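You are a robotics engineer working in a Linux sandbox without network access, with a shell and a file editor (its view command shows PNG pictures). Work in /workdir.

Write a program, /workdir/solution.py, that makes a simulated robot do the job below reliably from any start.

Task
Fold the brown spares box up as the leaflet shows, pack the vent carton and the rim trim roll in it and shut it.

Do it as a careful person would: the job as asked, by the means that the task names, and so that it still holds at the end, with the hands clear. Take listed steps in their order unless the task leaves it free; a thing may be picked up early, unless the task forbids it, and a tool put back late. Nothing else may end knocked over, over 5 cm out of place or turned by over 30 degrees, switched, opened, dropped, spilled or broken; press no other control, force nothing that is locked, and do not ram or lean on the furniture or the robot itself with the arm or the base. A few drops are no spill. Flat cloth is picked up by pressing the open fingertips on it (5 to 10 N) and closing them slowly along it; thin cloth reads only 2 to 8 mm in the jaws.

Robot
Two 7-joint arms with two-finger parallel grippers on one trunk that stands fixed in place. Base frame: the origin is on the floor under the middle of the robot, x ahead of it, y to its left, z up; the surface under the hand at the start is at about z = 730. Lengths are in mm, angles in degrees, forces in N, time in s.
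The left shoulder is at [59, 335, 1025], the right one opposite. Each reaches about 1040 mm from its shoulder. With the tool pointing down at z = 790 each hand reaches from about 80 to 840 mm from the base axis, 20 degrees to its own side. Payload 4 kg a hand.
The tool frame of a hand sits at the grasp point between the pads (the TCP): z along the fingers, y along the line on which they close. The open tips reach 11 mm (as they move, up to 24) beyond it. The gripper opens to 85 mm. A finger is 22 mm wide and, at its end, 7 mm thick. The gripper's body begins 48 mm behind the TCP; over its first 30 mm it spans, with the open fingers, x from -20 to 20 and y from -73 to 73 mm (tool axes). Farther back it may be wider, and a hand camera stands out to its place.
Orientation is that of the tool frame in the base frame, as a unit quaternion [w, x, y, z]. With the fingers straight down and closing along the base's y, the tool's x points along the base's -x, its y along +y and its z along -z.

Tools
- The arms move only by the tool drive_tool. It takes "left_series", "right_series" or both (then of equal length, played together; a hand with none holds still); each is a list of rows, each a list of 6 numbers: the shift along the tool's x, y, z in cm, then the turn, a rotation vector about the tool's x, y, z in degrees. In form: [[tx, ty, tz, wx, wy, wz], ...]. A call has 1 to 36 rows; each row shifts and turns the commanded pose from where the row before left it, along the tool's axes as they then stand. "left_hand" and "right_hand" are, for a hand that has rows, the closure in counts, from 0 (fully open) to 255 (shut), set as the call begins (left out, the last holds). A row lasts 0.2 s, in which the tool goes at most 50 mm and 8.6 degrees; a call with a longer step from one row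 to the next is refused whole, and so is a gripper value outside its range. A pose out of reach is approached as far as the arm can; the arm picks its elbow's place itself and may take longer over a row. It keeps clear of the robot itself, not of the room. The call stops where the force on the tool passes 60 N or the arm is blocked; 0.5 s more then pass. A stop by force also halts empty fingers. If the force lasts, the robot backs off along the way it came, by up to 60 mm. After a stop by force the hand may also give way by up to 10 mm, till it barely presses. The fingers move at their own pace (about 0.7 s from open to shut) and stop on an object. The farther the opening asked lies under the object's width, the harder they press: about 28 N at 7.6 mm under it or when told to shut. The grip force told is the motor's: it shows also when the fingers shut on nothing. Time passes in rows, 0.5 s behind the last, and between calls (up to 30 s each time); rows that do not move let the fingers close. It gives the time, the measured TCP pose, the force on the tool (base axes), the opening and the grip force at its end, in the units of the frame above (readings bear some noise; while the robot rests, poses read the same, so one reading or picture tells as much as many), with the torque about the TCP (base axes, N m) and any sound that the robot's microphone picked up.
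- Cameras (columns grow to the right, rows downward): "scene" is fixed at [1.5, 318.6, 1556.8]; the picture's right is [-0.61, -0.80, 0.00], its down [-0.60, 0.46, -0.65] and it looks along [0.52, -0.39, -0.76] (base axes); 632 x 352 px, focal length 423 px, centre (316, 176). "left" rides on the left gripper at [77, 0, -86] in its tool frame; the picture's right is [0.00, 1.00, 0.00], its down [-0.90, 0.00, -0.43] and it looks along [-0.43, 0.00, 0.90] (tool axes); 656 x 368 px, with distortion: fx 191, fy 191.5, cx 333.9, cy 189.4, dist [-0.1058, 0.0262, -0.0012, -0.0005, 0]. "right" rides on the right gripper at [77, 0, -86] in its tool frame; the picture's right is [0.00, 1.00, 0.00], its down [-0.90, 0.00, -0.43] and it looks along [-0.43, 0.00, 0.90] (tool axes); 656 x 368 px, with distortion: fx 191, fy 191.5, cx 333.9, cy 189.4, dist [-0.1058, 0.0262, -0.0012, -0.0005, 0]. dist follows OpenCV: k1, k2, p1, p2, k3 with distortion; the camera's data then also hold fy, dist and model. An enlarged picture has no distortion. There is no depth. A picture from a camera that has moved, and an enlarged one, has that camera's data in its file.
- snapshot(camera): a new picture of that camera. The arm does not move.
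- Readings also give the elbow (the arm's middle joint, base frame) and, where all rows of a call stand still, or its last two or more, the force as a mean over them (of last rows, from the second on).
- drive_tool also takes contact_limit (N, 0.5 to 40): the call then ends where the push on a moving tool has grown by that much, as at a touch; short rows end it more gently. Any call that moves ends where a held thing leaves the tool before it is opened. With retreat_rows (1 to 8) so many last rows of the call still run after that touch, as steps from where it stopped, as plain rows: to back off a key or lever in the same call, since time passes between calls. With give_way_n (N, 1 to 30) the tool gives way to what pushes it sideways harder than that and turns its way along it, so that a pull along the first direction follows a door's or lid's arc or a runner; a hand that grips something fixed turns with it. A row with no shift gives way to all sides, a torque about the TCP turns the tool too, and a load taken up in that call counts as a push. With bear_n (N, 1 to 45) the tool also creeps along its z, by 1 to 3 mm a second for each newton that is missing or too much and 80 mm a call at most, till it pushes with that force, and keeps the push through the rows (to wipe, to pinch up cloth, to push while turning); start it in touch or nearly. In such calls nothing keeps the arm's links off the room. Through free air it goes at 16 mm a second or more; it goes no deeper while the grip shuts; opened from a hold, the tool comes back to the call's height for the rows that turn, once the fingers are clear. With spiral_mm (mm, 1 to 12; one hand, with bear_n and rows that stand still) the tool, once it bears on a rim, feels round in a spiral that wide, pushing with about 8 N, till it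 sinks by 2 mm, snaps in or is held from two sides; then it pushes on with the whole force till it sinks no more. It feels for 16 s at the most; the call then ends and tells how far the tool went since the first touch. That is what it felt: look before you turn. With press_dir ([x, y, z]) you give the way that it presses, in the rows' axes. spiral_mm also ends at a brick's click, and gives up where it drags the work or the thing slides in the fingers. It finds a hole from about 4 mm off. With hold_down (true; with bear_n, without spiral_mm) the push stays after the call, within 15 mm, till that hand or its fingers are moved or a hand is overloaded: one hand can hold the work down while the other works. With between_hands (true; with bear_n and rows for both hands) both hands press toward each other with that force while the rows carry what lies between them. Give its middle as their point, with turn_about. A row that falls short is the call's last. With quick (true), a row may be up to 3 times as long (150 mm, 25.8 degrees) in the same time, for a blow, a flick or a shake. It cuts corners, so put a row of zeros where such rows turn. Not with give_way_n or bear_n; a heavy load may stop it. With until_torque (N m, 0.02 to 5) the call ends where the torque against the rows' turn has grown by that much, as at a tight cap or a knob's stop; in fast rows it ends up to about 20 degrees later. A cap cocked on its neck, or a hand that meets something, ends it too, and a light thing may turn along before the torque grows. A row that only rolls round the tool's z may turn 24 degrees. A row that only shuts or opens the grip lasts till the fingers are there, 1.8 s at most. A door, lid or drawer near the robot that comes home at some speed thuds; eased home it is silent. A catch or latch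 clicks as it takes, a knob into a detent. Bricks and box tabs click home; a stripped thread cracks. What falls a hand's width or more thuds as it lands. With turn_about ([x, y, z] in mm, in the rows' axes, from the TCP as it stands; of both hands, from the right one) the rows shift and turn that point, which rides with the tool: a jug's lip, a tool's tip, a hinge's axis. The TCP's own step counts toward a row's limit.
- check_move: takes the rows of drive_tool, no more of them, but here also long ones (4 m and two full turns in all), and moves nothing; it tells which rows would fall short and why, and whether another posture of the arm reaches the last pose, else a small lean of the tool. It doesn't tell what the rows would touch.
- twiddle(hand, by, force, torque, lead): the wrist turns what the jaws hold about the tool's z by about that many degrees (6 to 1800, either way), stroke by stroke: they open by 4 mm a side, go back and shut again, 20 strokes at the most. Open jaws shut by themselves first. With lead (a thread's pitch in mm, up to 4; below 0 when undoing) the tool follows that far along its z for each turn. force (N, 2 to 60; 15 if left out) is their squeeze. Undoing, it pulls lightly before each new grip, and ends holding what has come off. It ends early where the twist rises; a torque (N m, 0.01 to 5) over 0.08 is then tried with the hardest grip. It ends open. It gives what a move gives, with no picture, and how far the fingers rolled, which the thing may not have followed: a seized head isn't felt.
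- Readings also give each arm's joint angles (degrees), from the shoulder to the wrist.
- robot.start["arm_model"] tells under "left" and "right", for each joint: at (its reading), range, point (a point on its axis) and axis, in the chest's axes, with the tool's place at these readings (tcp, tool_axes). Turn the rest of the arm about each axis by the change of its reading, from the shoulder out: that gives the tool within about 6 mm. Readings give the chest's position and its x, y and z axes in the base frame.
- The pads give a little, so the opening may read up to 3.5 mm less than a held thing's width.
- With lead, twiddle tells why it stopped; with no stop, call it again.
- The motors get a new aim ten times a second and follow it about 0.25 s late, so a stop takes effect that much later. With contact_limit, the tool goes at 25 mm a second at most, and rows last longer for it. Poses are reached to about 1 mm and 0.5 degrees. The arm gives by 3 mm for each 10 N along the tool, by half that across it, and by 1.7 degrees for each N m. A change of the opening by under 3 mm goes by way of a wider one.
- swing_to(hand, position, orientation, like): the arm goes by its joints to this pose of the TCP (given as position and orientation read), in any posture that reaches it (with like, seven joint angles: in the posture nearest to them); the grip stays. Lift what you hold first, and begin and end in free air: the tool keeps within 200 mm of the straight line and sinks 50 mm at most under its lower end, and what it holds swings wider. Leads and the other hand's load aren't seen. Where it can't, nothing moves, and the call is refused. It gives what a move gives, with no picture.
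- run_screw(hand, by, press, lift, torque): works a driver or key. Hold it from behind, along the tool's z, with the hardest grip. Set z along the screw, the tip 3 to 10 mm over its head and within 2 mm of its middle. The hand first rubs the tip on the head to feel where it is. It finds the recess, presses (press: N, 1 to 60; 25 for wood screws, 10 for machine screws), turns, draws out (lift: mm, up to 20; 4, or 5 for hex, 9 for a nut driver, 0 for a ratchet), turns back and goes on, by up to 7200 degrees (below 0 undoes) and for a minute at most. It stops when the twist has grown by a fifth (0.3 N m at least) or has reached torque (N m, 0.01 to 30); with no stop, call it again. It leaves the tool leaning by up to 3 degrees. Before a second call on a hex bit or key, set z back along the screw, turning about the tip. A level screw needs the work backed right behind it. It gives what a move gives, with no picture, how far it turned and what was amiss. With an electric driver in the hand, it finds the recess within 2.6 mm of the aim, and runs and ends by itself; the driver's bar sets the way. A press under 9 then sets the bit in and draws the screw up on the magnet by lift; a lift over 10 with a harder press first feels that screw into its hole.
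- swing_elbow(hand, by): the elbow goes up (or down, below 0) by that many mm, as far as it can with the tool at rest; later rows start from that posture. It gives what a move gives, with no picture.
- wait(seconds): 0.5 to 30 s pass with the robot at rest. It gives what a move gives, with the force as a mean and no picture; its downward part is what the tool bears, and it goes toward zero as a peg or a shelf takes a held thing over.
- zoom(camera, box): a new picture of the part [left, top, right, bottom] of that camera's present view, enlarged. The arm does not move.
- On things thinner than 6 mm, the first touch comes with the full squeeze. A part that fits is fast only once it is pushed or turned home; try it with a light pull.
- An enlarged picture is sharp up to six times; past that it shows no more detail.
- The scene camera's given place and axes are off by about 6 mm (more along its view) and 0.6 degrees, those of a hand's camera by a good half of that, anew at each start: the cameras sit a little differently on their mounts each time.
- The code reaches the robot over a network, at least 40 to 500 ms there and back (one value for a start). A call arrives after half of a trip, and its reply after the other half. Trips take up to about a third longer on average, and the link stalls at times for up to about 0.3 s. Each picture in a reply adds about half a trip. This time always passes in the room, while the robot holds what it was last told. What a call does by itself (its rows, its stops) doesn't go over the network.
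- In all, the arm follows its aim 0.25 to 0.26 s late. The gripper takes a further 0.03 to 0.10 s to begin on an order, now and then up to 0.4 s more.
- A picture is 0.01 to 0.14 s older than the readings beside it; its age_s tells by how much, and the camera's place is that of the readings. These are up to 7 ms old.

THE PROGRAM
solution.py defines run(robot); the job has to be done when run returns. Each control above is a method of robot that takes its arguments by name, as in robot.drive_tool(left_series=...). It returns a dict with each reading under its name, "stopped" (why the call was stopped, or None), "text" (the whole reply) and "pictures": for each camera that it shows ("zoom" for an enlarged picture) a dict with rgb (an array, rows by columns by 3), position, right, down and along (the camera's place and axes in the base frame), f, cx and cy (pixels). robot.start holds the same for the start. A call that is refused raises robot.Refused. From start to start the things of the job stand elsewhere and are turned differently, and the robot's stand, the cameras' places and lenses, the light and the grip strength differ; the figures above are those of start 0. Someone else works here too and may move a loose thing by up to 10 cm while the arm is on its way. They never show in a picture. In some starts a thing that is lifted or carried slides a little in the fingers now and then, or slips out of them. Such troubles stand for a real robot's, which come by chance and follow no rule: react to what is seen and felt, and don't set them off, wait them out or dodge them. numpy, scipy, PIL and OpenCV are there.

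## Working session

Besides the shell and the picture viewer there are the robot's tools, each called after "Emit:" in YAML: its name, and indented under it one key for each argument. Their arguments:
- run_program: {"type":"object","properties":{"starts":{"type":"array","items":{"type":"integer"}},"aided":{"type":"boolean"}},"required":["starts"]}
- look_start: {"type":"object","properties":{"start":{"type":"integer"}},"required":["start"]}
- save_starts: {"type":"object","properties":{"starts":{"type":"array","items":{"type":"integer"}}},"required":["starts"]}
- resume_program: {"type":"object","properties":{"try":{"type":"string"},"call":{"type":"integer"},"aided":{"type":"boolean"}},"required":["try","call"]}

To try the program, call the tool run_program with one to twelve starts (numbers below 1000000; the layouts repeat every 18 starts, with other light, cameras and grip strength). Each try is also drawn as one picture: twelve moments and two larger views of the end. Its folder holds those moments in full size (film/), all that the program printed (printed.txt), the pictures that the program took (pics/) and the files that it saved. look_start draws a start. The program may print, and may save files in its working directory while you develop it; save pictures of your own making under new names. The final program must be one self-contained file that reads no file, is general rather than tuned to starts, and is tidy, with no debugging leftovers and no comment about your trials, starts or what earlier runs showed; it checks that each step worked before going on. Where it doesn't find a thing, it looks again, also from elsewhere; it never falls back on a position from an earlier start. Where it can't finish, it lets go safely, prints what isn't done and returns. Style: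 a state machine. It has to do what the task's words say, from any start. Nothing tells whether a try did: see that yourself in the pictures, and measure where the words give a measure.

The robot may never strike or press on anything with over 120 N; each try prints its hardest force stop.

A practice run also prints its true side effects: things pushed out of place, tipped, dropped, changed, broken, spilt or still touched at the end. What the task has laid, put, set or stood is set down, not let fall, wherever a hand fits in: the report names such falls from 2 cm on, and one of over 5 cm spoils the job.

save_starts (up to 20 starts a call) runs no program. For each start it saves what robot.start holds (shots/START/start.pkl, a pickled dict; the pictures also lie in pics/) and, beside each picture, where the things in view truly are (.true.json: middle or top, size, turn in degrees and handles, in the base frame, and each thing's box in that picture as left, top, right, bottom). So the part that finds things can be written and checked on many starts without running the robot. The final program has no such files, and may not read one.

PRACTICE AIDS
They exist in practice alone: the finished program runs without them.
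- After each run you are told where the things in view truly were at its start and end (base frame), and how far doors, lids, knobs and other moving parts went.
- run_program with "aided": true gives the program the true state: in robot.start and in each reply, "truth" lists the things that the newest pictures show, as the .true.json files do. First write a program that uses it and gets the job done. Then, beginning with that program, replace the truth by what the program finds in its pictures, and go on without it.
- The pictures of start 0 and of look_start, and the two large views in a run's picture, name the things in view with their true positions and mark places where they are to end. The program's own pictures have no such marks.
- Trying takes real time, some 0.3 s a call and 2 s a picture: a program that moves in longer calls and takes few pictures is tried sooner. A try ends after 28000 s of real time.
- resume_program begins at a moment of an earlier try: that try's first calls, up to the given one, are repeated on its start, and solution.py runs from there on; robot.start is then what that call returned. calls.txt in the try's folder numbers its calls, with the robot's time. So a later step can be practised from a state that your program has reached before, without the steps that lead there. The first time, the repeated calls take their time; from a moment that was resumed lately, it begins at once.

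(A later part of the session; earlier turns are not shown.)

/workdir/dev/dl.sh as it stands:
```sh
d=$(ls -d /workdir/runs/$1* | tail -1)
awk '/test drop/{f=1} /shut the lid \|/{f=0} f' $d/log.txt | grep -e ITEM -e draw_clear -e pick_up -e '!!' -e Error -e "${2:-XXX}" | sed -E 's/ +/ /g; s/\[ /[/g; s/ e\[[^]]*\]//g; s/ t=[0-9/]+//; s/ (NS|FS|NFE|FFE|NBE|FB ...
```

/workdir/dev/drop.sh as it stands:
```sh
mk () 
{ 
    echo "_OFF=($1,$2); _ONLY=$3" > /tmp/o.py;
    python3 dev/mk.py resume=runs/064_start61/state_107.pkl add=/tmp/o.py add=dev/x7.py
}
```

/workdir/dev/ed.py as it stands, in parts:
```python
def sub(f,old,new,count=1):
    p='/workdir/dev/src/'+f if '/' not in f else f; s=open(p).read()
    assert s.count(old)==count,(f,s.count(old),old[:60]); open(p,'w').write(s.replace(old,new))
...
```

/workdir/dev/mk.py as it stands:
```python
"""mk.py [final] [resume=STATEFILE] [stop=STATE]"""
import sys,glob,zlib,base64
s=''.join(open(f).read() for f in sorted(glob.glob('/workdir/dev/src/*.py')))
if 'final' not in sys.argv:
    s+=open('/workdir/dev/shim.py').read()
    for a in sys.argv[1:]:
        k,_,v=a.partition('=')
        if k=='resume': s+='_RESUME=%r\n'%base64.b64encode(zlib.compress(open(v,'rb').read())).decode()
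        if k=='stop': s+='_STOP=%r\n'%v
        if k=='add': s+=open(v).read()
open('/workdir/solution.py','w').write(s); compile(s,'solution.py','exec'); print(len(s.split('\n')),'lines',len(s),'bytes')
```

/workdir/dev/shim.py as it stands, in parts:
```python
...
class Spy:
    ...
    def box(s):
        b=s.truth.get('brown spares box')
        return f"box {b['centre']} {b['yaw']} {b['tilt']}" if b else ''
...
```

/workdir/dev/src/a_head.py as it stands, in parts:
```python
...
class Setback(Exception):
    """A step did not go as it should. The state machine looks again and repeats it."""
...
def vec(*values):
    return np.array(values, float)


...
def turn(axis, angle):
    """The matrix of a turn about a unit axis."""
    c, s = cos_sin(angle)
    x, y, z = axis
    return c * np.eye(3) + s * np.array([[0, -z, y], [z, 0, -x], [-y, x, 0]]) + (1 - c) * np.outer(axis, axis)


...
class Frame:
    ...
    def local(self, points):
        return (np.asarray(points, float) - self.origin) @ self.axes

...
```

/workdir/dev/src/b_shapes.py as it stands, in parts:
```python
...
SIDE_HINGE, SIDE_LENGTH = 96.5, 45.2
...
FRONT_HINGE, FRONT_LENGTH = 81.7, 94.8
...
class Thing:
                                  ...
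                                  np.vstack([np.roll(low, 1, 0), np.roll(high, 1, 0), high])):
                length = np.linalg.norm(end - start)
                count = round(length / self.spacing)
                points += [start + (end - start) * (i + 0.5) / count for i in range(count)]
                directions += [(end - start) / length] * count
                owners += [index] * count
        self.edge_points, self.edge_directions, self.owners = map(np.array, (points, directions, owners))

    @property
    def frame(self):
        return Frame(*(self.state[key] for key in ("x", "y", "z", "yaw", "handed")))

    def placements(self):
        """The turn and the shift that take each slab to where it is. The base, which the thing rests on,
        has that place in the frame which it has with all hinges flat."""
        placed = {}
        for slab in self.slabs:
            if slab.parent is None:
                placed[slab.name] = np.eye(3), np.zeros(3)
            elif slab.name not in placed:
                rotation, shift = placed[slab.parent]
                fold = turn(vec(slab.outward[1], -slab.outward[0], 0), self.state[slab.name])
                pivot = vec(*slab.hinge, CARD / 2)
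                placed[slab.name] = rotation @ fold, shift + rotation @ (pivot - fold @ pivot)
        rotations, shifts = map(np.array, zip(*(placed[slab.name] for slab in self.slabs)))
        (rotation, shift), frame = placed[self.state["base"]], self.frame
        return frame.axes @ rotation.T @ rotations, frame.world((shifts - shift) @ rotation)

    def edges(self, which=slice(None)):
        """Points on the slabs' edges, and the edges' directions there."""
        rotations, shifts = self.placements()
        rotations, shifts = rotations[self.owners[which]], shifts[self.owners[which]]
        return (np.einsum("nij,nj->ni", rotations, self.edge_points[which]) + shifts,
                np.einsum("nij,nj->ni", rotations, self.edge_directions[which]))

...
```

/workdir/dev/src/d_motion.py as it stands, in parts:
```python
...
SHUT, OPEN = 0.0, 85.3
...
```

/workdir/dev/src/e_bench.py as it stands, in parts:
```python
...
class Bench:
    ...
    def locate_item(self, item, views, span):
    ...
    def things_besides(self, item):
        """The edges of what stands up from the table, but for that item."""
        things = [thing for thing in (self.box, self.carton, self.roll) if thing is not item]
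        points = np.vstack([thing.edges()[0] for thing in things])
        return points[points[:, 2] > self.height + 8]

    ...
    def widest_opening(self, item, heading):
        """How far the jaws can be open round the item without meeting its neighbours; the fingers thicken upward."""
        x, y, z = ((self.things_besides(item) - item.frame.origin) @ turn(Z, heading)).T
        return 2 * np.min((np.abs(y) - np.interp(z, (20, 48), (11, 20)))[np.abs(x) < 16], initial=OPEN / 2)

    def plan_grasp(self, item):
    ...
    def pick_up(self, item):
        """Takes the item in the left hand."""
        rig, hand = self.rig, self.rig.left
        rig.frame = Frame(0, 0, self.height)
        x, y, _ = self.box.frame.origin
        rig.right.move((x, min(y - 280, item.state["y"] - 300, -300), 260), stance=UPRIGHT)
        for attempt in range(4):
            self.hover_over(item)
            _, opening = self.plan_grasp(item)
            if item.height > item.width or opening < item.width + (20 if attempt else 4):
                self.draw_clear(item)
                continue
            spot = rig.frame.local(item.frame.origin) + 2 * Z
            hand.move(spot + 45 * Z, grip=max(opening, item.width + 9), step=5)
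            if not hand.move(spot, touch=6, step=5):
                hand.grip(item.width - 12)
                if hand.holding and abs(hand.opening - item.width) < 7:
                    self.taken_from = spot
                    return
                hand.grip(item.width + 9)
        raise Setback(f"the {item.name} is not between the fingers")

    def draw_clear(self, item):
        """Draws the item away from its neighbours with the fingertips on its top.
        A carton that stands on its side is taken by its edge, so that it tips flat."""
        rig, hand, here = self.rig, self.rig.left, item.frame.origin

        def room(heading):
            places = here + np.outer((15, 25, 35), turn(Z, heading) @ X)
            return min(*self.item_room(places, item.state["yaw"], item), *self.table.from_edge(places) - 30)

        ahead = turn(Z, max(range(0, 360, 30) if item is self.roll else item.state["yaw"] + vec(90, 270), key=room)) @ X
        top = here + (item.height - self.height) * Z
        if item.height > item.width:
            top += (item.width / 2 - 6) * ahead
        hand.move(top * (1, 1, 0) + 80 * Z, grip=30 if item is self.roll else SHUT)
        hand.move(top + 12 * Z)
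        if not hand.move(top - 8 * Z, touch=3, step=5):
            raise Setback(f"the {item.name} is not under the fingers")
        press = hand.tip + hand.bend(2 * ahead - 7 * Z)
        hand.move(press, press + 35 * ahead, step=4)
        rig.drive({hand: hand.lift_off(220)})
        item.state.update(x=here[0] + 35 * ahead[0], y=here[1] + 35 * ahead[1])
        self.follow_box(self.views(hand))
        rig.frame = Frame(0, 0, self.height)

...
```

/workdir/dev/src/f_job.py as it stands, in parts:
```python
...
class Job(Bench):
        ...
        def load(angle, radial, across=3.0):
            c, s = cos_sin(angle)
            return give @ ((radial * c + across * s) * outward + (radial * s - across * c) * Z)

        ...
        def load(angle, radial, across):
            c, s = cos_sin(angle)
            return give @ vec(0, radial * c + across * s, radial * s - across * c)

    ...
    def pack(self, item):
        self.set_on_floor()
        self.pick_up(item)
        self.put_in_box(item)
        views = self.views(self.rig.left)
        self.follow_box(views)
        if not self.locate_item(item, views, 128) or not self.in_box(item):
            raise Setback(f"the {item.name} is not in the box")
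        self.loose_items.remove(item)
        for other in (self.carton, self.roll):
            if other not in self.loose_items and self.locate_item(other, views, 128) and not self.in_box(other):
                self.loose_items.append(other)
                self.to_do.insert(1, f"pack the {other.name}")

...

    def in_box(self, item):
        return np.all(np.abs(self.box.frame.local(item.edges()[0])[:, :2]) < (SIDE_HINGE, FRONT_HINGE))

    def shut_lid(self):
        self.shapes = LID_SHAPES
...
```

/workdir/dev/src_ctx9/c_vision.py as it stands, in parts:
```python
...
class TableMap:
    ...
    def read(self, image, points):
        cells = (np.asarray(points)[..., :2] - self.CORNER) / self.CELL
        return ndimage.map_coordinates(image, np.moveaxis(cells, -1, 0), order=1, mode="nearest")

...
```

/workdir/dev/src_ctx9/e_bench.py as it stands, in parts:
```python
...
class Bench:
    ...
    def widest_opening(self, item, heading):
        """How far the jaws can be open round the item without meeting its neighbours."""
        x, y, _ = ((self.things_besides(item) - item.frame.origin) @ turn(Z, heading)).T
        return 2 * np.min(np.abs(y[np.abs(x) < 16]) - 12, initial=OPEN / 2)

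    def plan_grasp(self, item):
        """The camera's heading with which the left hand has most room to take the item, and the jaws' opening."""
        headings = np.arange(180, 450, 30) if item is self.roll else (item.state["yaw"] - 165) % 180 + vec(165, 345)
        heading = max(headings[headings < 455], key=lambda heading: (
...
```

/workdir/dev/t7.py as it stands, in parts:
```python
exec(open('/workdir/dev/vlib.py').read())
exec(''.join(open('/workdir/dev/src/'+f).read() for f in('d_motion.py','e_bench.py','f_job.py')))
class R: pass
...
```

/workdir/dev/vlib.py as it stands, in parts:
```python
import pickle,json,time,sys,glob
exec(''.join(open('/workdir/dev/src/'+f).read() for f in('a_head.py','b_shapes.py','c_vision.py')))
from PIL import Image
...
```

```bash
cd /workdir; N=150 bash dev/dl.sh 071 LOOK | cut -c1-120
```

```text
!! SETBACK [35] Slipped test drop
 [45] LOOK q=0.92 est (472.8,-92.3,729.8) 1.8 | box [473, -91, 731.0] -178.0 0 
 [45] ITEM blue 0.62 h48 [427.5 6.9 729.8] -177 [429, 7, 754.0] 2.0 90
 [45] ITEM black 0.62 h20 [605.4 170.5 729.8] 0 [609, 172, 740.0] -107.0 0
 [46] pick_up r [472.2 -371.2 261. ] F[0.3 -0.5 -0.3] w0.0
 [48] ITEM black 0.90 h20 [609.1 173.2 729.8] 0 [609, 172, 740.0] -107.0 0
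 [50] ITEM black 0.91 h20 [608. 173.5 729.8] 0 [609, 172, 740.0] -107.0 0
 [51] pick_up l [608.4 174. 46.6] F[0.2 0.3 -0.7] w85.4
 [52] pick_up l [608.8 173.4 1.1] F[0. 1.1 0. ] w85.4
 [53] pick_up l [608.8 173.3 1.5] F[-0.5 -0.9 0.5] w56.0
!! SETBACK [60] Slipped test drop
 [70] LOOK q=0.92 est (472.9,-92.3,729.8) 1.8 | box [473, -91, 731.0] -178.0 0 
 [70] ITEM blue 0.62 h48 [427.4 7.1 729.8] -177 [429, 7, 754.0] 2.0 90
 [70] ITEM black 0.62 h20 [520.1 -45.4 729.8] 0 [520, -47, 743.0] -103.0 0
 [71] pick_up r [471.9 -371.4 263.1] F[0.3 -0.5 0.2] w0.0
 [73] ITEM blue 0.74 h48 [427.5 6.9 729.8] -178 [429, 7, 754.0] 2.0 90
 [75] ITEM blue 0.74 h48 [428.3 7.6 729.8] -178 [429, 7, 754.0] 2.0 90
 [76] draw_clear l [428. 15.6 79.7] F[-0.3 -0.2 -0.4] w0.0
 [77] draw_clear l [427.4 14.5 60.9] F[0.4 -0.3 -0.2] w0.0
 [78] draw_clear l [427.4 16.6 47.8] F[0.5 0.6 0.3] w0.0
 [79] draw_clear l [424.8 53.1 43.5] F[1.1 0.2 -0.3] w0.0
 [80] draw_clear l [424.3 53.1 220. ] F[-0.8 -0.3 -0.2] w0.0
 [81] LOOK q=0.99 est (472.4,-92.8,729.8) 2.0 | box [473, -91, 731.0] -178.0 0 
 [83] ITEM blue 0.77 h28 [425.8 38.3 729.8] -179 [427, 40, 744.0] 2.0 180
 [85] ITEM blue 0.85 h28 [426.8 39.7 729.8] -178 [427, 40, 744.0] 2.0 180
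 [86] draw_clear l [428. 40.1 78.2] F[-0.4 0.1 0.4] w0.0
 [87] draw_clear l [425.6 38.8 38.1] F[-0.5 -0.1 -0.6] w0.0
 [88] draw_clear l [427. 38.4 28.1] F[-0.4 0.4 0.5] w0.0
 [89] draw_clear l [425.2 76. 27.8] F[0.1 -2. 5.1] w0.0
 [90] draw_clear l [422.9 78.2 219.9] F[0.3 -0.3 0.4] w0.0
 [91] LOOK q=0.99 est (472.2,-92.8,729.8) 2.1 | box [473, -91, 731.0] -178.0 0 
 [93] ITEM blue 0.90 h28 [423.3 78.3 729.8] -179 [424, 79, 744.0] 2.0 180
 [95] ITEM blue 0.99 h28 [424.4 79.1 729.8] -178 [424, 79, 744.0] 2.0 180
 [96] pick_up l [423.2 79.8 47.3] F[0.4 0.3 0.7] w85.3
 [97] pick_up l [423.7 79.4 3. ] F[1. -0.2 1.1] w85.3
 [98] pick_up l [422.9 79.4 3. ] F[0.4 -0.2 1. ] w46.8
 [102] LOOK q=0.90 est (472.8,-91.2,729.8) 1.9 | box [473, -91, 731.0] -178.0 0 
 [107] LOOK q=0.99 est (472,-91.9,729.8) 2.0 | box [473, -91, 731.0] -178.0 0 
 [107] ITEM blue 1.00 h28 [440.4 -96. 732.8] 2 [441, -96, 747.0] 2.0 180
 [107] ITEM blue 1.00 h28 [440.4 -96. 732.8] 2 [441, -96, 747.0] 2.0 180
 [112] LOOK q=0.93 est (472.8,-92.1,729.8) 1.8 | box [473, -91, 731.0] -178.0 0 
 [112] ITEM black 0.61 h20 [519.9 -45.2 729.8] 0 [520, -47, 743.0] -103.0 0
 [113] pick_up r [471.6 -369.5 260.9] F[-0.2 0.4 0.2] w0.0
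 [115] ITEM black 0.84 h20 [520.2 -46. 729.8] 0 [520, -47, 743.0] -103.0 0
 [117] ITEM black 0.89 h20 [518.8 -44.4 729.8] 0 [520, -47, 743.0] -103.0 0
 [118] draw_clear l [518.1 -44.3 79.9] F[0.3 0.1 -0.1] w30.4
 [119] draw_clear l [516.9 -46.5 31.7] F[0.2 0.4 0.8] w30.4
 [120] draw_clear l [518.4 -45.5 22.5] F[0. -0.6 0.3] w30.4
 [121] draw_clear l [517.7 -78.8 22.7] F[1.3 2.9 6.8] w30.4
 [122] draw_clear l [520.4 -79.2 218.8] F[0.1 0.6 0. ] w30.4
 [123] LOOK q=0.97 est (471,-110.4,729.8) 1.2 | box [472, -109, 731.0] -179.0 0 
 [125] ITEM black 1.00 h20 [520.1 -64.5 729.8] 0 [519, -65, 743.0] -104.0 0
 [127] ITEM black 0.89 h20 [518.1 -63.8 729.8] 0 [519, -65, 743.0] -104.0 0
 [128] draw_clear l [518.9 -62.1 79.8] F[-0.4 -0.8 -1.1] w30.7
 [129] draw_clear l [519.3 -62.7 32.4] F[0.1 0.7 -0.1] w30.7
 [130] draw_clear l [519.3 -62.8 22.4] F[-0.9 -0.8 1.4] w30.7
 [131] draw_clear l [518. -98.3 22.4] F[-0.6 2.9 6.3] w30.7
 [132] draw_clear l [515.9 -98.5 222.2] F[0.2 -0.8 -1.3] w30.7
 [133] LOOK q=0.97 est (470.7,-130.3,729.8) 0.2 | box [471, -129, 731.0] -180.0 0 
 [135] ITEM black 0.97 h20 [519.8 -85.3 729.8] 0 [519, -86, 743.0] -105.0 0
 [137] ITEM black 0.84 h20 [518. -83.8 729.8] 0 [519, -86, 743.0] -105.0 0
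 [138] draw_clear l [517.1 -82.7 81.4] F[0.1 -0.2 -0.6] w30.8
 [139] draw_clear l [517.9 -84.2 31.4] F[0. -0.5 0.1] w30.8
 [140] draw_clear l [517.4 -84. 22.6] F[-0.9 0.5 0.6] w30.8
 [141] draw_clear l [517. -119.6 22.6] F[1.1 1.9 6. ] w30.8
 [142] draw_clear l [517.6 -119.8 221. ] F[0.1 -0.6 -2. ] w30.8
 [143] LOOK q=0.96 est (469.8,-150,729.8) -0.2 | box [471, -149, 731.0] 180.0 0 
 [145] ITEM black 0.95 h20 [519.2 -106. 729.8] 0 [520, -107, 743.0] -106.0 0
 [147] ITEM black 0.87 h20 [518.4 -104.9 729.8] 0 [520, -107, 743.0] -106.0 0
 [148] draw_clear l [516.4 -105.6 79.9] F[-1. -0.3 0.8] w30.5
 [149] draw_clear l [519. -104.9 32.2] F[1.6 -0.2 0.3] w30.5
 [150] draw_clear l [518.6 -104.7 22.6] F[-0.4 0.6 1.6] w30.5
 [151] draw_clear l [517.4 -139. 22.6] F[-0.1 2.4 6.9] w30.8
 [152] draw_clear l [515.8 -141. 221.3] F[-0.7 -1.3 -1.3] w30.5
 [153] LOOK q=0.91 est (469.7,-166.9,729.8) -1.0 | box [470, -166, 731.0] 179.0 0 
!! SETBACK [153] Setback the rim trim roll is not between the fingers
 [163] LOOK q=0.92 est (470.3,-166.3,729.8) -1.0 | box [470, -166, 731.0] 179.0 0 
 [163] ITEM black 0.70 h20 [520.1 -122.5 729.8] 0 [519, -125, 743.0] -106.0 0
 [164] pick_up r [470.5 -447.1 259.3] F[0.1 -0.6 0.1] w0.0
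 [166] ITEM black 0.83 h20 [519.2 -124.3 729.8] 0 [519, -125, 743.0] -106.0 0
 [168] ITEM black 0.87 h20 [517.5 -122.3 729.8] 0 [519, -125, 743.0] -106.0 0
 [169] draw_clear l [518.6 -122. 80.8] F[0.3 -0.8 0.2] w30.5
 [170] draw_clear l [517.7 -122.9 33.9] F[0.4 0.3 0.1] w30.5
 [171] draw_clear l [517.7 -121.8 22.7] F[-1.4 -0.3 1.2] w30.5
 [172] draw_clear l [517.8 -156.3 22.4] F[0.7 3. 7.9] w30.6
 [173] draw_clear l [518. -157.8 219.1] F[-0.3 0.7 -0.3] w30.4
 [174] LOOK q=0.94 est (469.5,-191.6,729.8) -1.7 | box [470, -191, 731.0] 178.0 0 
 [176] ITEM black 0.95 h20 [520.4 -149.3 729.8] 0 [520, -150, 743.0] -107.0 0
 [178] ITEM black 0.92 h20 [518.2 -147.5 729.8] 0 [520, -150, 743.0] -107.0 0
 [179] draw_clear l [517.8 -150.1 78.2] F[0.3 -0.2 0.4] w30.5
 [180] draw_clear l [517.8 -150.1 30.1] F[0. 0. 0.9] w30.9
 [181] draw_clear l [518.3 -149.6 22.4] F[0.1 -0.8 0.3] w30.9
 [182] draw_clear l [517.1 -181.5 22.6] F[0.3 4. 8.2] w30.9
 [183] draw_clear l [516.3 -180.9 221.2] F[-0.1 0.4 -0.9] w30.4
 [184] LOOK q=0.94 est (468.7,-209.8,729.8) -2.2 | box [470, -209, 731.0] 178.0 0 
 [186] ITEM black 0.97 h20 [520.4 -168. 729.8] 0 [519, -169, 743.0] -107.0 0
 [188] ITEM black 0.92 h20 [518.2 -166.8 729.8] 0 [519, -169, 743.0] -107.0 0
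 [189] draw_clear l [517.2 -164.3 82.3] F[0.3 0.4 0.6] w30.4
 [190] draw_clear l [517.1 -164.7 33.1] F[-0.2 0.6 0.2] w30.4
 [191] draw_clear l [516.9 -164.5 22.5] F[0.1 1.3 1.6] w30.8
 [192] draw_clear l [516.7 -200.2 22.5] F[0.3 1.8 5.7] w30.8
 [193] draw_clear l [516.5 -200.5 192.5] F[-0.9 0.3 -0.2] w30.5
!! SETBACK [193] Setback the left hand fell short of its aim
 [203] LOOK q=0.97 est (469.3,-225.4,729.8) -2.5 | box [469, -225, 731.0] 177.0 0 
 [203] ITEM black 0.70 h20 [520.1 -183.5 729.8] 0 [519, -185, 743.0] -107.0 0
 [204] pick_up r [470.3 -506.7 261.5] F[0.2 0.2 -0.1] w0.0
 [206] ITEM black 0.95 h20 [519.7 -184.2 729.8] 0 [519, -185, 743.0] -107.0 0
 [208] ITEM black 0.95 h20 [518. -182.9 729.8] 0 [519, -185, 743.0] -107.0 0
 [209] draw_clear l [516.9 -182.4 81.5] F[-0.6 0.3 0.6] w30.7
 [210] draw_clear l [518.3 -182. 33.2] F[-0.2 0.7 0.5] w30.7
 [211] draw_clear l [517.6 -182.6 22.6] F[0.1 0.2 1.2] w30.7
 [212] draw_clear l [517.8 -216.1 22.9] F[0.7 3.7 8.1] w30.7
 [213] draw_clear l [518.7 -213.9 179.5] F[0.7 0.3 -0.7] w30.7
!! SETBACK [213] Setback the left hand fell short of its aim
 [223] LOOK q=0.96 est (468.8,-243.8,729.8) -3.1 | box [468, -243, 731.0] 177.0 0 
 [223] ITEM black 0.62 h20 [519.4 -202.3 729.8] 0 [519, -204, 743.0] -108.0 0
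 [224] pick_up r [468.6 -523.8 261.1] F[-0.8 0.7 0.2] w0.0
 [226] ITEM black 0.95 h20 [518.8 -202.8 729.8] 0 [519, -204, 743.0] -108.0 0
 [228] ITEM black 0.87 h20 [517.5 -201.9 729.8] 0 [519, -204, 743.0] -108.0 0
 [229] draw_clear l [517.7 -203.2 80.8] F[0.6 -0.1 -0.1] w30.8
 [230] draw_clear l [517.5 -202. 33.4] F[-0.1 -0.7 0.2] w30.8
 [231] draw_clear l [517.8 -202.3 22.6] F[-0.4 0.1 1.2] w30.8
 [232] draw_clear l [517.6 -234.8 24. ] F[-0.1 1.8 9.1] w30.8
 [233] draw_clear l [517.1 -234.5 180.3] F[0.5 0.1 0.4] w30.8
!! SETBACK [233] Setback the left hand fell short of its aim
```

```bash
cd /workdir; N=150 bash dev/dl.sh 070 LOOK | cut -c1-120 | tail -62 | grep -v -e draw_clear | tail -42; grep -n "TEXT" runs/070_start61/log.txt | cut -c1-260 | tail -20
```

```text
 [136] LOOK q=0.94 est (473,-92.4,729.8) 1.6 | box [473, -92, 731.0] -178.0 0 
 [138] ITEM black 0.92 h20 [520.9 -45.7 729.8] 0 [520, -47, 743.0] -103.0 0
 [140] ITEM black 0.93 h20 [520.7 -46.4 729.8] 0 [520, -47, 743.0] -103.0 0
 [142] ITEM black 0.87 h20 [519.5 -44.6 729.8] 0 [520, -47, 743.0] -103.0 0
 [148] LOOK q=0.94 est (472.9,-93.1,729.8) 1.6 | box [473, -92, 731.0] -178.0 0 
!! SETBACK [148] Setback the rim trim roll is not between the fingers
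 [157] LOOK q=0.94 est (473,-93.3,729.8) 1.7 | box [473, -92, 731.0] -178.0 0 
 [157] ITEM black 0.60 h20 [520.3 -46.6 729.8] 0 [520, -48, 743.0] -103.0 0
 [158] pick_up r [471.8 -372.3 259.8] F[-0.4 -0.7 -0.9] w0.0
 [160] ITEM black 0.85 h20 [520.5 -46.9 729.8] 0 [520, -48, 743.0] -103.0 0
 [162] ITEM black 0.84 h20 [518.9 -45.5 729.8] 0 [520, -48, 743.0] -103.0 0
 [163] pick_up l [519.4 -45.8 46.4] F[0.1 0. 0.3] w72.3
 [164] pick_up l [519.7 -45.6 31.7] F[-1. 0.1 1.3] w72.3
 [167] ITEM black 0.93 h20 [521.6 -46.7 729.8] 0 [520, -48, 743.0] -103.0 0
 [169] ITEM black 0.89 h20 [518.9 -45.5 729.8] 0 [520, -48, 743.0] -103.0 0
 [175] LOOK q=0.93 est (473.2,-93.4,729.8) 1.6 | box [473, -93, 731.0] -178.0 0 
 [177] ITEM black 0.92 h20 [521.3 -45.1 729.8] 0 [520, -47, 743.0] -103.0 0
 [179] ITEM black 0.89 h20 [520.5 -46. 729.8] 0 [520, -47, 743.0] -103.0 0
 [181] ITEM black 0.86 h20 [518.9 -43.9 729.8] 0 [520, -47, 743.0] -103.0 0
 [187] LOOK q=0.96 est (473.3,-93.5,729.8) 1.6 | box [473, -93, 731.0] -178.0 0 
 [189] ITEM black 0.97 h20 [520.9 -44.9 729.8] 0 [520, -47, 743.0] -103.0 0
 [191] ITEM black 0.89 h20 [520.7 -45.7 729.8] 0 [520, -47, 743.0] -103.0 0
 [193] ITEM black 0.86 h20 [519.3 -43.9 729.8] 0 [520, -47, 743.0] -103.0 0
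 [199] LOOK q=0.94 est (473.4,-94.3,729.8) 1.5 | box [473, -94, 731.0] -178.0 0 
!! SETBACK [199] Setback the rim trim roll is not between the fingers
 [208] LOOK q=0.94 est (473.3,-94.5,729.8) 1.6 | box [473, -94, 731.0] -178.0 0 
 [208] ITEM black 0.62 h20 [520.7 -46.5 729.8] 0 [520, -48, 743.0] -102.0 0
 [209] pick_up r [472.3 -374.3 260.6] F[0.2 -0.4 -0.1] w0.0
 [211] ITEM black 0.87 h20 [520.8 -47.2 729.8] 0 [520, -48, 743.0] -102.0 0
 [213] ITEM black 0.95 h20 [518.9 -44.7 729.8] 0 [520, -48, 743.0] -102.0 0
 [214] pick_up l [519.3 -44.3 46.8] F[0.4 0.3 0.6] w73.2
 [215] pick_up l [518.8 -44.2 1.6] F[0.2 1. 0.2] w73.2
 [216] pick_up l [519.2 -44.4 2.2] F[1. -0.3 2.9] w54.7
 [220] LOOK q=0.97 est (471.8,-93,729.8) 1.5 | box [472, -93, 731.0] -179.0 0 
 [225] LOOK q=0.95 est (472.3,-94,729.8) 1.5 | box [472, -93, 731.0] -179.0 0 
 [225] ITEM black 1.00 h20 [515.9 -94.6 732.8] 2 [517, -95, 743.0] 170.0 0
 [225] ITEM blue 0.86 h28 [435.7 -95.8 732.8] 1 [438, -96, 747.0] 1.0 180
 [225] ITEM black 1.00 h20 [515.8 -94.6 732.8] 2 [517, -95, 743.0] 170.0 0
77:   TEXT stopped in row 2 (left hand): the force on the tool changed by as much as was asked; the commanded pose now lies on the row's line, as far along as the tool got
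105:   TEXT stopped in row 5 (left hand): the force on the tool changed by as much as was asked; the commanded pose now lies on the row's line, as far along as the tool got
114:   TEXT stopped in row 4 (left hand): the force on the tool changed by as much as was asked; the commanded pose now lies on the row's line, as far along as the tool got
127:   TEXT stopped in row 4 (left hand): the force on the tool changed by as much as was asked; the commanded pose now lies on the row's line, as far along as the tool got
140:   TEXT stopped in row 4 (left hand): the force on the tool changed by as much as was asked; the commanded pose now lies on the row's line, as far along as the tool got
161:   TEXT stopped in row 5 (left hand): the force on the tool changed by as much as was asked; the commanded pose now lies on the row's line, as far along as the tool got
170:   TEXT stopped in row 4 (left hand): the force on the tool changed by as much as was asked; the commanded pose now lies on the row's line, as far along as the tool got
183:   TEXT stopped in row 4 (left hand): the force on the tool changed by as much as was asked; the commanded pose now lies on the row's line, as far along as the tool got
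196:   TEXT stopped in row 4 (left hand): the force on the tool changed by as much as was asked; the commanded pose now lies on the row's line, as far along as the tool got
222:   TEXT stopped in row 2 (left hand): the force on the tool changed by as much as was asked; the commanded pose now lies on the row's line, as far along as the tool got
```

```bash
cd /workdir; python3 - <<'EOF'
import glob,json,cv2,numpy as np
fs=sorted(glob.glob('runs/070_start61/pics/*_left.json'))
sel=[]
for f in fs:
    d=json.load(open(f)); p=d['position']
    if p[2]<930 and p[1]<60: sel.append(f); print(f,np.round(p),np.round(d['right'],2))
ims=[cv2.imread(f.replace('.json','.png')) for f in sel]
ims=[ims[1],ims[2],ims[4],ims[-1]]
cv2.imwrite('m1.png',np.vstack([np.hstack(ims[:2]),np.hstack(ims[2:])]))
EOF
```

```text
runs/070_start61/pics/414_left.json [353. -80. 898.] [-0.03  1.   -0.  ]
runs/070_start61/pics/420_left.json [362. -97. 901.] [-0.03  1.    0.  ]
runs/070_start61/pics/447_left.json [ 521. -124.  899.] [-1.  0.  0.]
runs/070_start61/pics/455_left.json [ 518. -126.  900.] [-1.  0.  0.]
runs/070_start61/pics/467_left.json [ 519. -123.  899.] [-1.  0.  0.]
runs/070_start61/pics/479_left.json [ 519. -123.  899.] [-1.  0.  0.]
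runs/070_start61/pics/500_left.json [ 521. -123.  898.] [-1.  0.  0.]
runs/070_start61/pics/507_left.json [ 520. -124.  901.] [-1.   -0.    0.01]
runs/070_start61/pics/520_left.json [ 519. -124.  900.] [-1.  0.  0.]
runs/070_start61/pics/532_left.json [ 521. -124.  899.] [-1.  0.  0.]
runs/070_start61/pics/553_left.json [ 521. -124.  900.] [-1.  0.  0.]
runs/070_start61/pics/559_left.json [443. -98. 902.] [-0.03  1.   -0.  ]
```

View /workdir/m1.png

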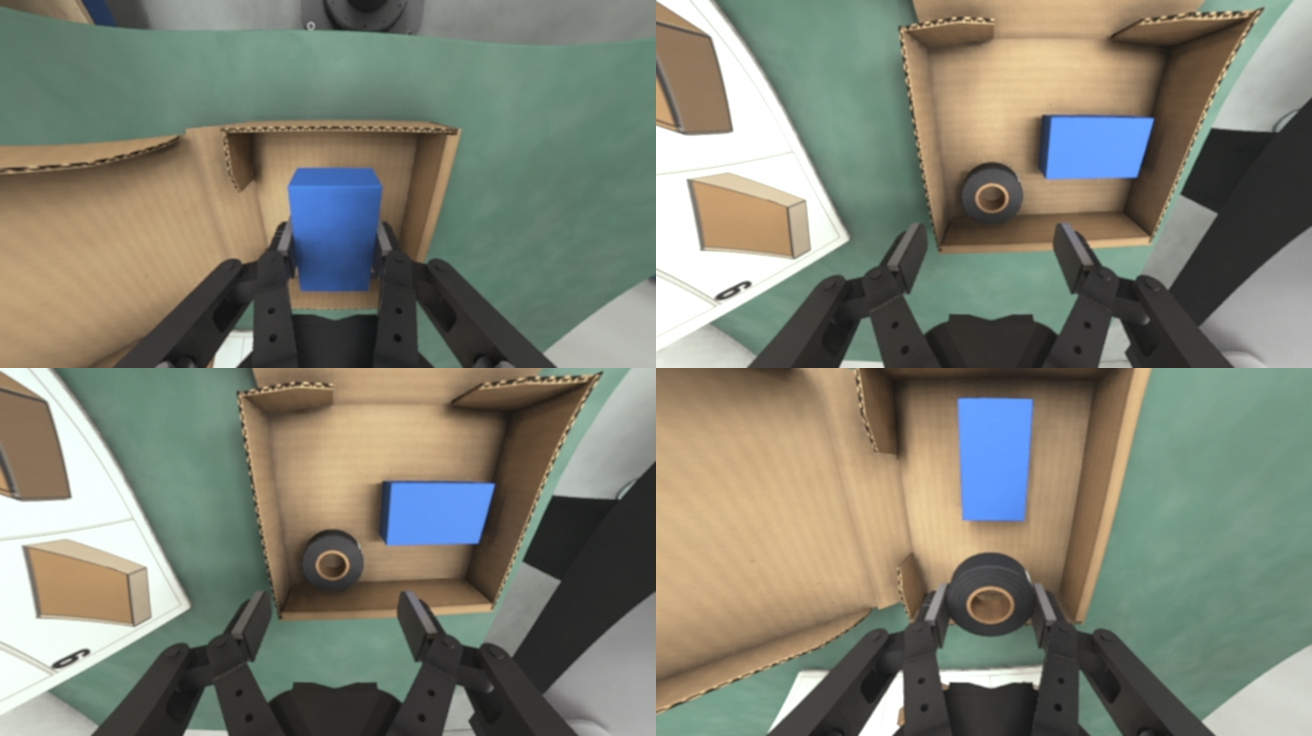

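```bash
cd /workdir; cat > /tmp/e.py <<'EOF'
exec(open('/workdir/dev/ed.py').read())
sub('e_bench.py','''        """How far the jaws can be open round the item without meeting its neighbours; the fingers thicken upward."""
        x, y, z = ((self.things_besides(item) - item.frame.origin) @ turn(Z, heading)).T
        return 2 * np.min((np.abs(y) - np.interp(z, (20, 48), (11, 20)))[np.abs(x) < 16], initial=OPEN / 2)
''','''        """How far the jaws can be open round the item without meeting its neighbours."""
        x, y, _ = ((self.things_besides(item) - item.frame.origin) @ turn(Z, heading)).T
        return 2 * np.min(np.abs(y[np.abs(x) < 16]) - 15, initial=OPEN / 2)

    def in_box(self, item):
        return np.all(np.abs(self.box.frame.local(item.edges()[0])[:, :2]) < (SIDE_HINGE, FRONT_HINGE))
''')
sub('f_job.py','''    def in_box(self, item):
        return np.all(np.abs(self.box.frame.local(item.edges()[0])[:, :2]) < (SIDE_HINGE, FRONT_HINGE))

''','')
sub('e_bench.py','''            if item.height > item.width or opening < item.width + (20 if attempt else 4):
''','''            # What lies flat in the box can't be drawn: the box would slide along with it.
            if item.on_side or (opening < item.width + (14 if attempt else 0) and not self.in_box(item)):
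''')
sub('e_bench.py','''        ahead = turn(Z, max(range(0, 360, 30) if item is self.roll else item.state["yaw"] + vec(90, 270), key=room)) @ X
        top = here + (item.height - self.height) * Z
        if item.height > item.width:
''','''        headings = range(0, 360, 30) if item is self.roll else item.state["yaw"] + vec(90, 270)
        ahead = turn(Z, max(headings, key=room)) @ X
        top = here + (item.height - self.height) * Z
        if item.on_side:
''')
sub('b_shapes.py','''    def placements(self):''','''    @property
    def on_side(self):
        return self.height > self.width

    def placements(self):''')
sub('f_job.py','''        if not self.locate_item(item, views, 128) or not self.in_box(item):
            raise Setback(f"the {item.name} is not in the box")''','''        if not self.locate_item(item, views, 128) or not self.in_box(item) or item.on_side:
            raise Setback(f"the {item.name} does not lie flat in the box")''')
EOF
python3 /tmp/e.py; . dev/drop.sh; mk -8 -34 False
```

```text
1852 lines 458945 bytes
```

Emit:
resume_program:
  try: "064_start61"
  call: 289
  aided: true

```text
start 61: the program ran to its end; ended at 745 s after 156 calls; force stops 0; side effects: none; picture: runs/072_start61/film.png
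truly, at the start (base frame, mm): brown spares box middle [531.0, -73.0, 731.0], turned -168.0 degrees; vent carton middle [512.0, 183.0, 744.0], turned 72.0 degrees; brown spares box inside top [531.0, -75.0, 733.0], turned -168.0 degrees; rim trim roll middle [609.0, 172.0, 740.0], turned -107.0 degrees; brown spares box inner wall middle [500.0, 79.0, 731.0], turned to 0.0 degrees (shut 90.0, open 0.0); brown spares box back wall middle [552.0, -175.0, 731.0], turned to -0.0 degrees (shut 90.0, open 0.0); brown spares box wall top middle [505.0, 54.0, 731.0], turned to -0.0 degrees (shut 90.0, open 0.0); brown spares box right back ear middle [436.0, -199.0, 731.0], turned to 0.0 degrees (shut 90.0, open 0.0); brown spares box lid middle [572.0, -272.0, 731.0], turned to 0.0 degrees (shut 90.0, open 0.0); brown spares box right lid wing middle [466.0, -297.0, 731.0], turned to 0.0 degrees (shut 90.0, open 0.0); brown spares box front wall middle [510.0, 29.0, 731.0], turned to -0.0 degrees (shut 90.0, open 0.0); brown spares box right side middle [414.0, -97.0, 731.0], turned to 0.0 degrees (shut 90.0, open 0.0); brown spares box left front ear middle [626.0, 55.0, 731.0], turned to -0.0 degrees (shut 90.0, open 0.0); brown spares box left back ear middle [669.0, -151.0, 731.0], turned to 0.0 degrees (shut 90.0, open 0.0); brown spares box right front ear middle [393.0, 7.0, 731.0], turned to -0.0 degrees (shut 90.0, open 0.0); brown spares box left lid wing middle [680.0, -253.0, 731.0], turned to 0.0 degrees (shut 90.0, open 0.0)
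truly, at the end (base frame, mm): brown spares box inside top [473.0, -93.0, 733.0], turned -178.0 degrees; brown spares box wall top middle [471.0, -13.0, 776.0], turned to 94.4 degrees (shut 90.0, open 0.0); brown spares box front wall middle [471.0, -10.0, 754.0], turned to 89.4 degrees (shut 90.0, open 0.0); brown spares box lid flap middle [471.0, -22.0, 755.0], turned to 85.7 degrees (shut 90.0, open 0.0); brown spares box inner wall middle [471.0, -17.0, 754.0], turned to 84.7 degrees (shut 90.0, open 0.0); brown spares box back wall middle [475.0, -174.0, 754.0], turned to 87.3 degrees (shut 90.0, open 0.0); brown spares box lid middle [473.0, -99.0, 775.0], turned to 93.8 degrees (shut 90.0, open 0.0); brown spares box left side middle [570.0, -89.0, 754.0], turned to 89.7 degrees (shut 90.0, open 0.0); brown spares box right lid wing middle [383.0, -99.0, 758.0], turned to 96.0 degrees (shut 90.0, open 0.0); brown spares box right side middle [377.0, -94.0, 754.0], turned to 89.7 degrees (shut 90.0, open 0.0); spares box leaflet middle [808.0, -180.0, 863.0], turned -84.0 degrees
truly, parts that move: brown spares box inner wall turns from 90 (shut) to 0 (open) degrees: 0 at the start, 0 to 84.8 on the way, 84.7 at the end; brown spares box back wall turns from 90 (shut) to 0 (open) degrees: -0 at the start, -0 to 90.6 on the way, 87.3 at the end; brown spares box wall top turns from 90 (shut) to 0 (open) degrees: -0 at the start, -0 to 94.4 on the way, 94.4 at the end; brown spares box right back ear turns from 90 (shut) to 0 (open) degrees: 0 at the start, 0 to 90.1 on the way, 89.4 at the end; brown spares box lid turns from 90 (shut) to 0 (open) degrees: 0 at the start, -0.3 to 93.8 on the way, 93.8 at the end; brown spares box right lid wing turns from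 90 (shut) to 0 (open) degrees: 0 at the start, 0 to 98 on the way, 96 at the end; brown spares box front wall turns from 90 (shut) to 0 (open) degrees: -0 at the start, -0 to 89.9 on the way, 89.4 at the end; brown spares box right side turns from 90 (shut) to 0 (open) degrees: 0 at the start, 0 to 89.8 on the way, 89.7 at the end
DROP vent carton -8 [-41.2  55.3  27.2] 2.0 90
pack the vent carton: test drop
DROP rim trim roll -34 [48.6 43.5 13.2] -104.0 0
pack the rim trim roll: test drop
The box is packed and shut.
```

```bash
cd /workdir; N=150 bash dev/dl.sh 072 LOOK | cut -c1-120 | tail -48
```

```text
!! SETBACK [35] Slipped test drop
 [45] LOOK q=0.94 est (472.8,-92,729.8) 1.8 | box [473, -91, 731.0] -178.0 0 
 [45] ITEM blue 0.46 h48 [428. -38.4 729.8] -167 [430, -38, 757.0] 2.0 90
 [45] ITEM black 0.60 h20 [605.1 170.5 729.8] 0 [609, 172, 740.0] -107.0 0
 [46] pick_up r [472. -370.7 260.1] F[-0.8 0.8 -0.1] w0.0
 [48] ITEM black 0.93 h20 [609.5 172.4 729.8] 0 [609, 172, 740.0] -107.0 0
 [50] ITEM black 1.00 h20 [608.4 172.9 729.8] 0 [609, 172, 740.0] -107.0 0
 [51] pick_up l [608.9 173.6 47. ] F[-1.1 0. 1. ] w84.9
 [52] pick_up l [609.2 173.8 1.9] F[-0.1 0.1 0.3] w84.9
 [53] pick_up l [609. 173.5 2.3] F[-0.7 0.8 0.4] w55.5
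!! SETBACK [60] Slipped test drop
 [70] LOOK q=0.93 est (472.9,-92.2,729.8) 1.8 | box [473, -91, 731.0] -178.0 0 
 [70] ITEM blue 0.49 h48 [429.4 -36.4 729.8] -3 [430, -38, 757.0] 2.0 90
 [70] ITEM black 0.63 h20 [520.7 -45.9 729.8] 0 [520, -47, 743.0] -104.0 0
 [71] pick_up r [472.2 -371.5 262.2] F[0.7 -0.4 0.3] w0.0
 [73] ITEM blue 0.90 h48 [430.6 -37.4 729.8] 2 [430, -38, 757.0] 2.0 90
 [75] ITEM blue 0.68 h48 [431.9 -36.5 729.8] 3 [430, -38, 757.0] 2.0 90
 [76] draw_clear l [433. -45.5 80.8] F[-0.6 -0.3 -0.1] w0.0
 [77] draw_clear l [431.9 -44.8 60.4] F[-0.1 -0.1 0.2] w0.0
 [78] draw_clear l [432.2 -44.7 51.1] F[0.4 0.1 1.1] w0.0
 [79] draw_clear l [432.4 -79.5 46.3] F[0.1 0.2 -0.2] w0.0
 [80] draw_clear l [431.7 -78.5 218.1] F[0.8 0.4 0.4] w0.0
 [81] LOOK q=0.99 est (472.1,-92.1,729.8) 2.0 | box [473, -91, 731.0] -178.0 0 
 [83] ITEM blue 1.00 h28 [430.9 -75.6 729.8] 2 [431, -76, 747.0] 2.0 180
 [85] ITEM blue 0.97 h28 [432.3 -74.9 729.8] 2 [431, -76, 747.0] 2.0 180
 [86] pick_up l [432.6 -74. 45.9] F[-0.2 -0.6 0.4] w80.2
 [87] pick_up l [432.1 -75.1 1.7] F[-0.4 0.1 0.2] w80.2
 [88] pick_up l [432.3 -75.2 2.9] F[-0.7 -0.1 0.8] w47.2
 [92] LOOK q=0.94 est (472.7,-91.1,729.8) 1.8 | box [473, -91, 731.0] -178.0 0 
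 [97] LOOK q=1.00 est (472.2,-92.1,729.8) 2.0 | box [473, -91, 731.0] -178.0 0 
 [97] ITEM blue 1.00 h28 [435.6 -94.5 732.8] 2 [436, -95, 747.0] 2.0 180
 [97] ITEM blue 1.00 h28 [435.6 -94.5 732.8] 2 [436, -95, 747.0] 2.0 180
 [102] LOOK q=0.94 est (473.2,-92.2,729.8) 1.8 | box [473, -91, 731.0] -178.0 0 
 [102] ITEM black 0.62 h20 [520.9 -45.5 729.8] 0 [520, -47, 743.0] -104.0 0
 [103] pick_up r [471.8 -371.5 262.6] F[0.3 0.3 -0.6] w0.0
 [105] ITEM black 0.93 h20 [521. -46. 729.8] 0 [520, -47, 743.0] -104.0 0
 [107] ITEM black 0.89 h20 [519.5 -44.2 729.8] 0 [520, -47, 743.0] -104.0 0
 [108] pick_up l [518.6 -44.1 46.9] F[-0.1 0.3 0.4] w65.3
 [109] pick_up l [519.9 -43.9 1.7] F[0.1 0.8 -0.2] w65.3
 [110] pick_up l [520.1 -43.7 2.5] F[0.7 1.4 2.4] w55.2
 [114] LOOK q=0.95 est (473,-91.1,729.8) 1.6 | box [473, -91, 731.0] -178.0 0 
 [119] LOOK q=0.96 est (473.1,-92.3,729.8) 1.6 | box [473, -91, 731.0] -178.0 0 
 [119] ITEM black 1.00 h20 [515.1 -92.5 732.8] 2 [516, -92, 743.0] 168.0 0
 [119] ITEM blue 0.86 h28 [434.1 -94.6 732.8] 2 [436, -94, 747.0] 1.0 180
 [119] ITEM black 1.00 h20 [515.1 -92.5 732.8] 2 [516, -92, 743.0] 168.0 0
```

```bash
cd /workdir; python3 dev/mk.py final; awk 'length>120{print FILENAME": "FNR": "length}' solution.py; python3 -m pyflakes solution.py 2>&1 | head; python3 - <<'EOF'
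import re,ast
s=open('/workdir/solution.py').read(); t=ast.parse(s)
names=set()
for n in ast.walk(t):
    if isinstance(n,(ast.FunctionDef,ast.ClassDef)): names.add(n.name)
    if isinstance(n,ast.Name) and isinstance(n.ctx,ast.Store): names.add(n.id)
    if isinstance(n,ast.Attribute) and isinstance(n.ctx,ast.Store): names.add(n.attr)
    if isinstance(n,ast.arg): names.add(n.arg)
    if isinstance(n,ast.alias): names.add(n.asname or n.name)
print([n for n in names if len(re.findall(r'\b'+re.escape(n)+r'\b',s))<2])
EOF
grep -n -i -E "truth|debug|open\(|pickle|start [0-9]|run [0-9]" solution.py; cp -r dev/src dev/src_ctx10
```

```text
1751 lines 87362 bytes
python3.13: No module named pyflakes
[]
```

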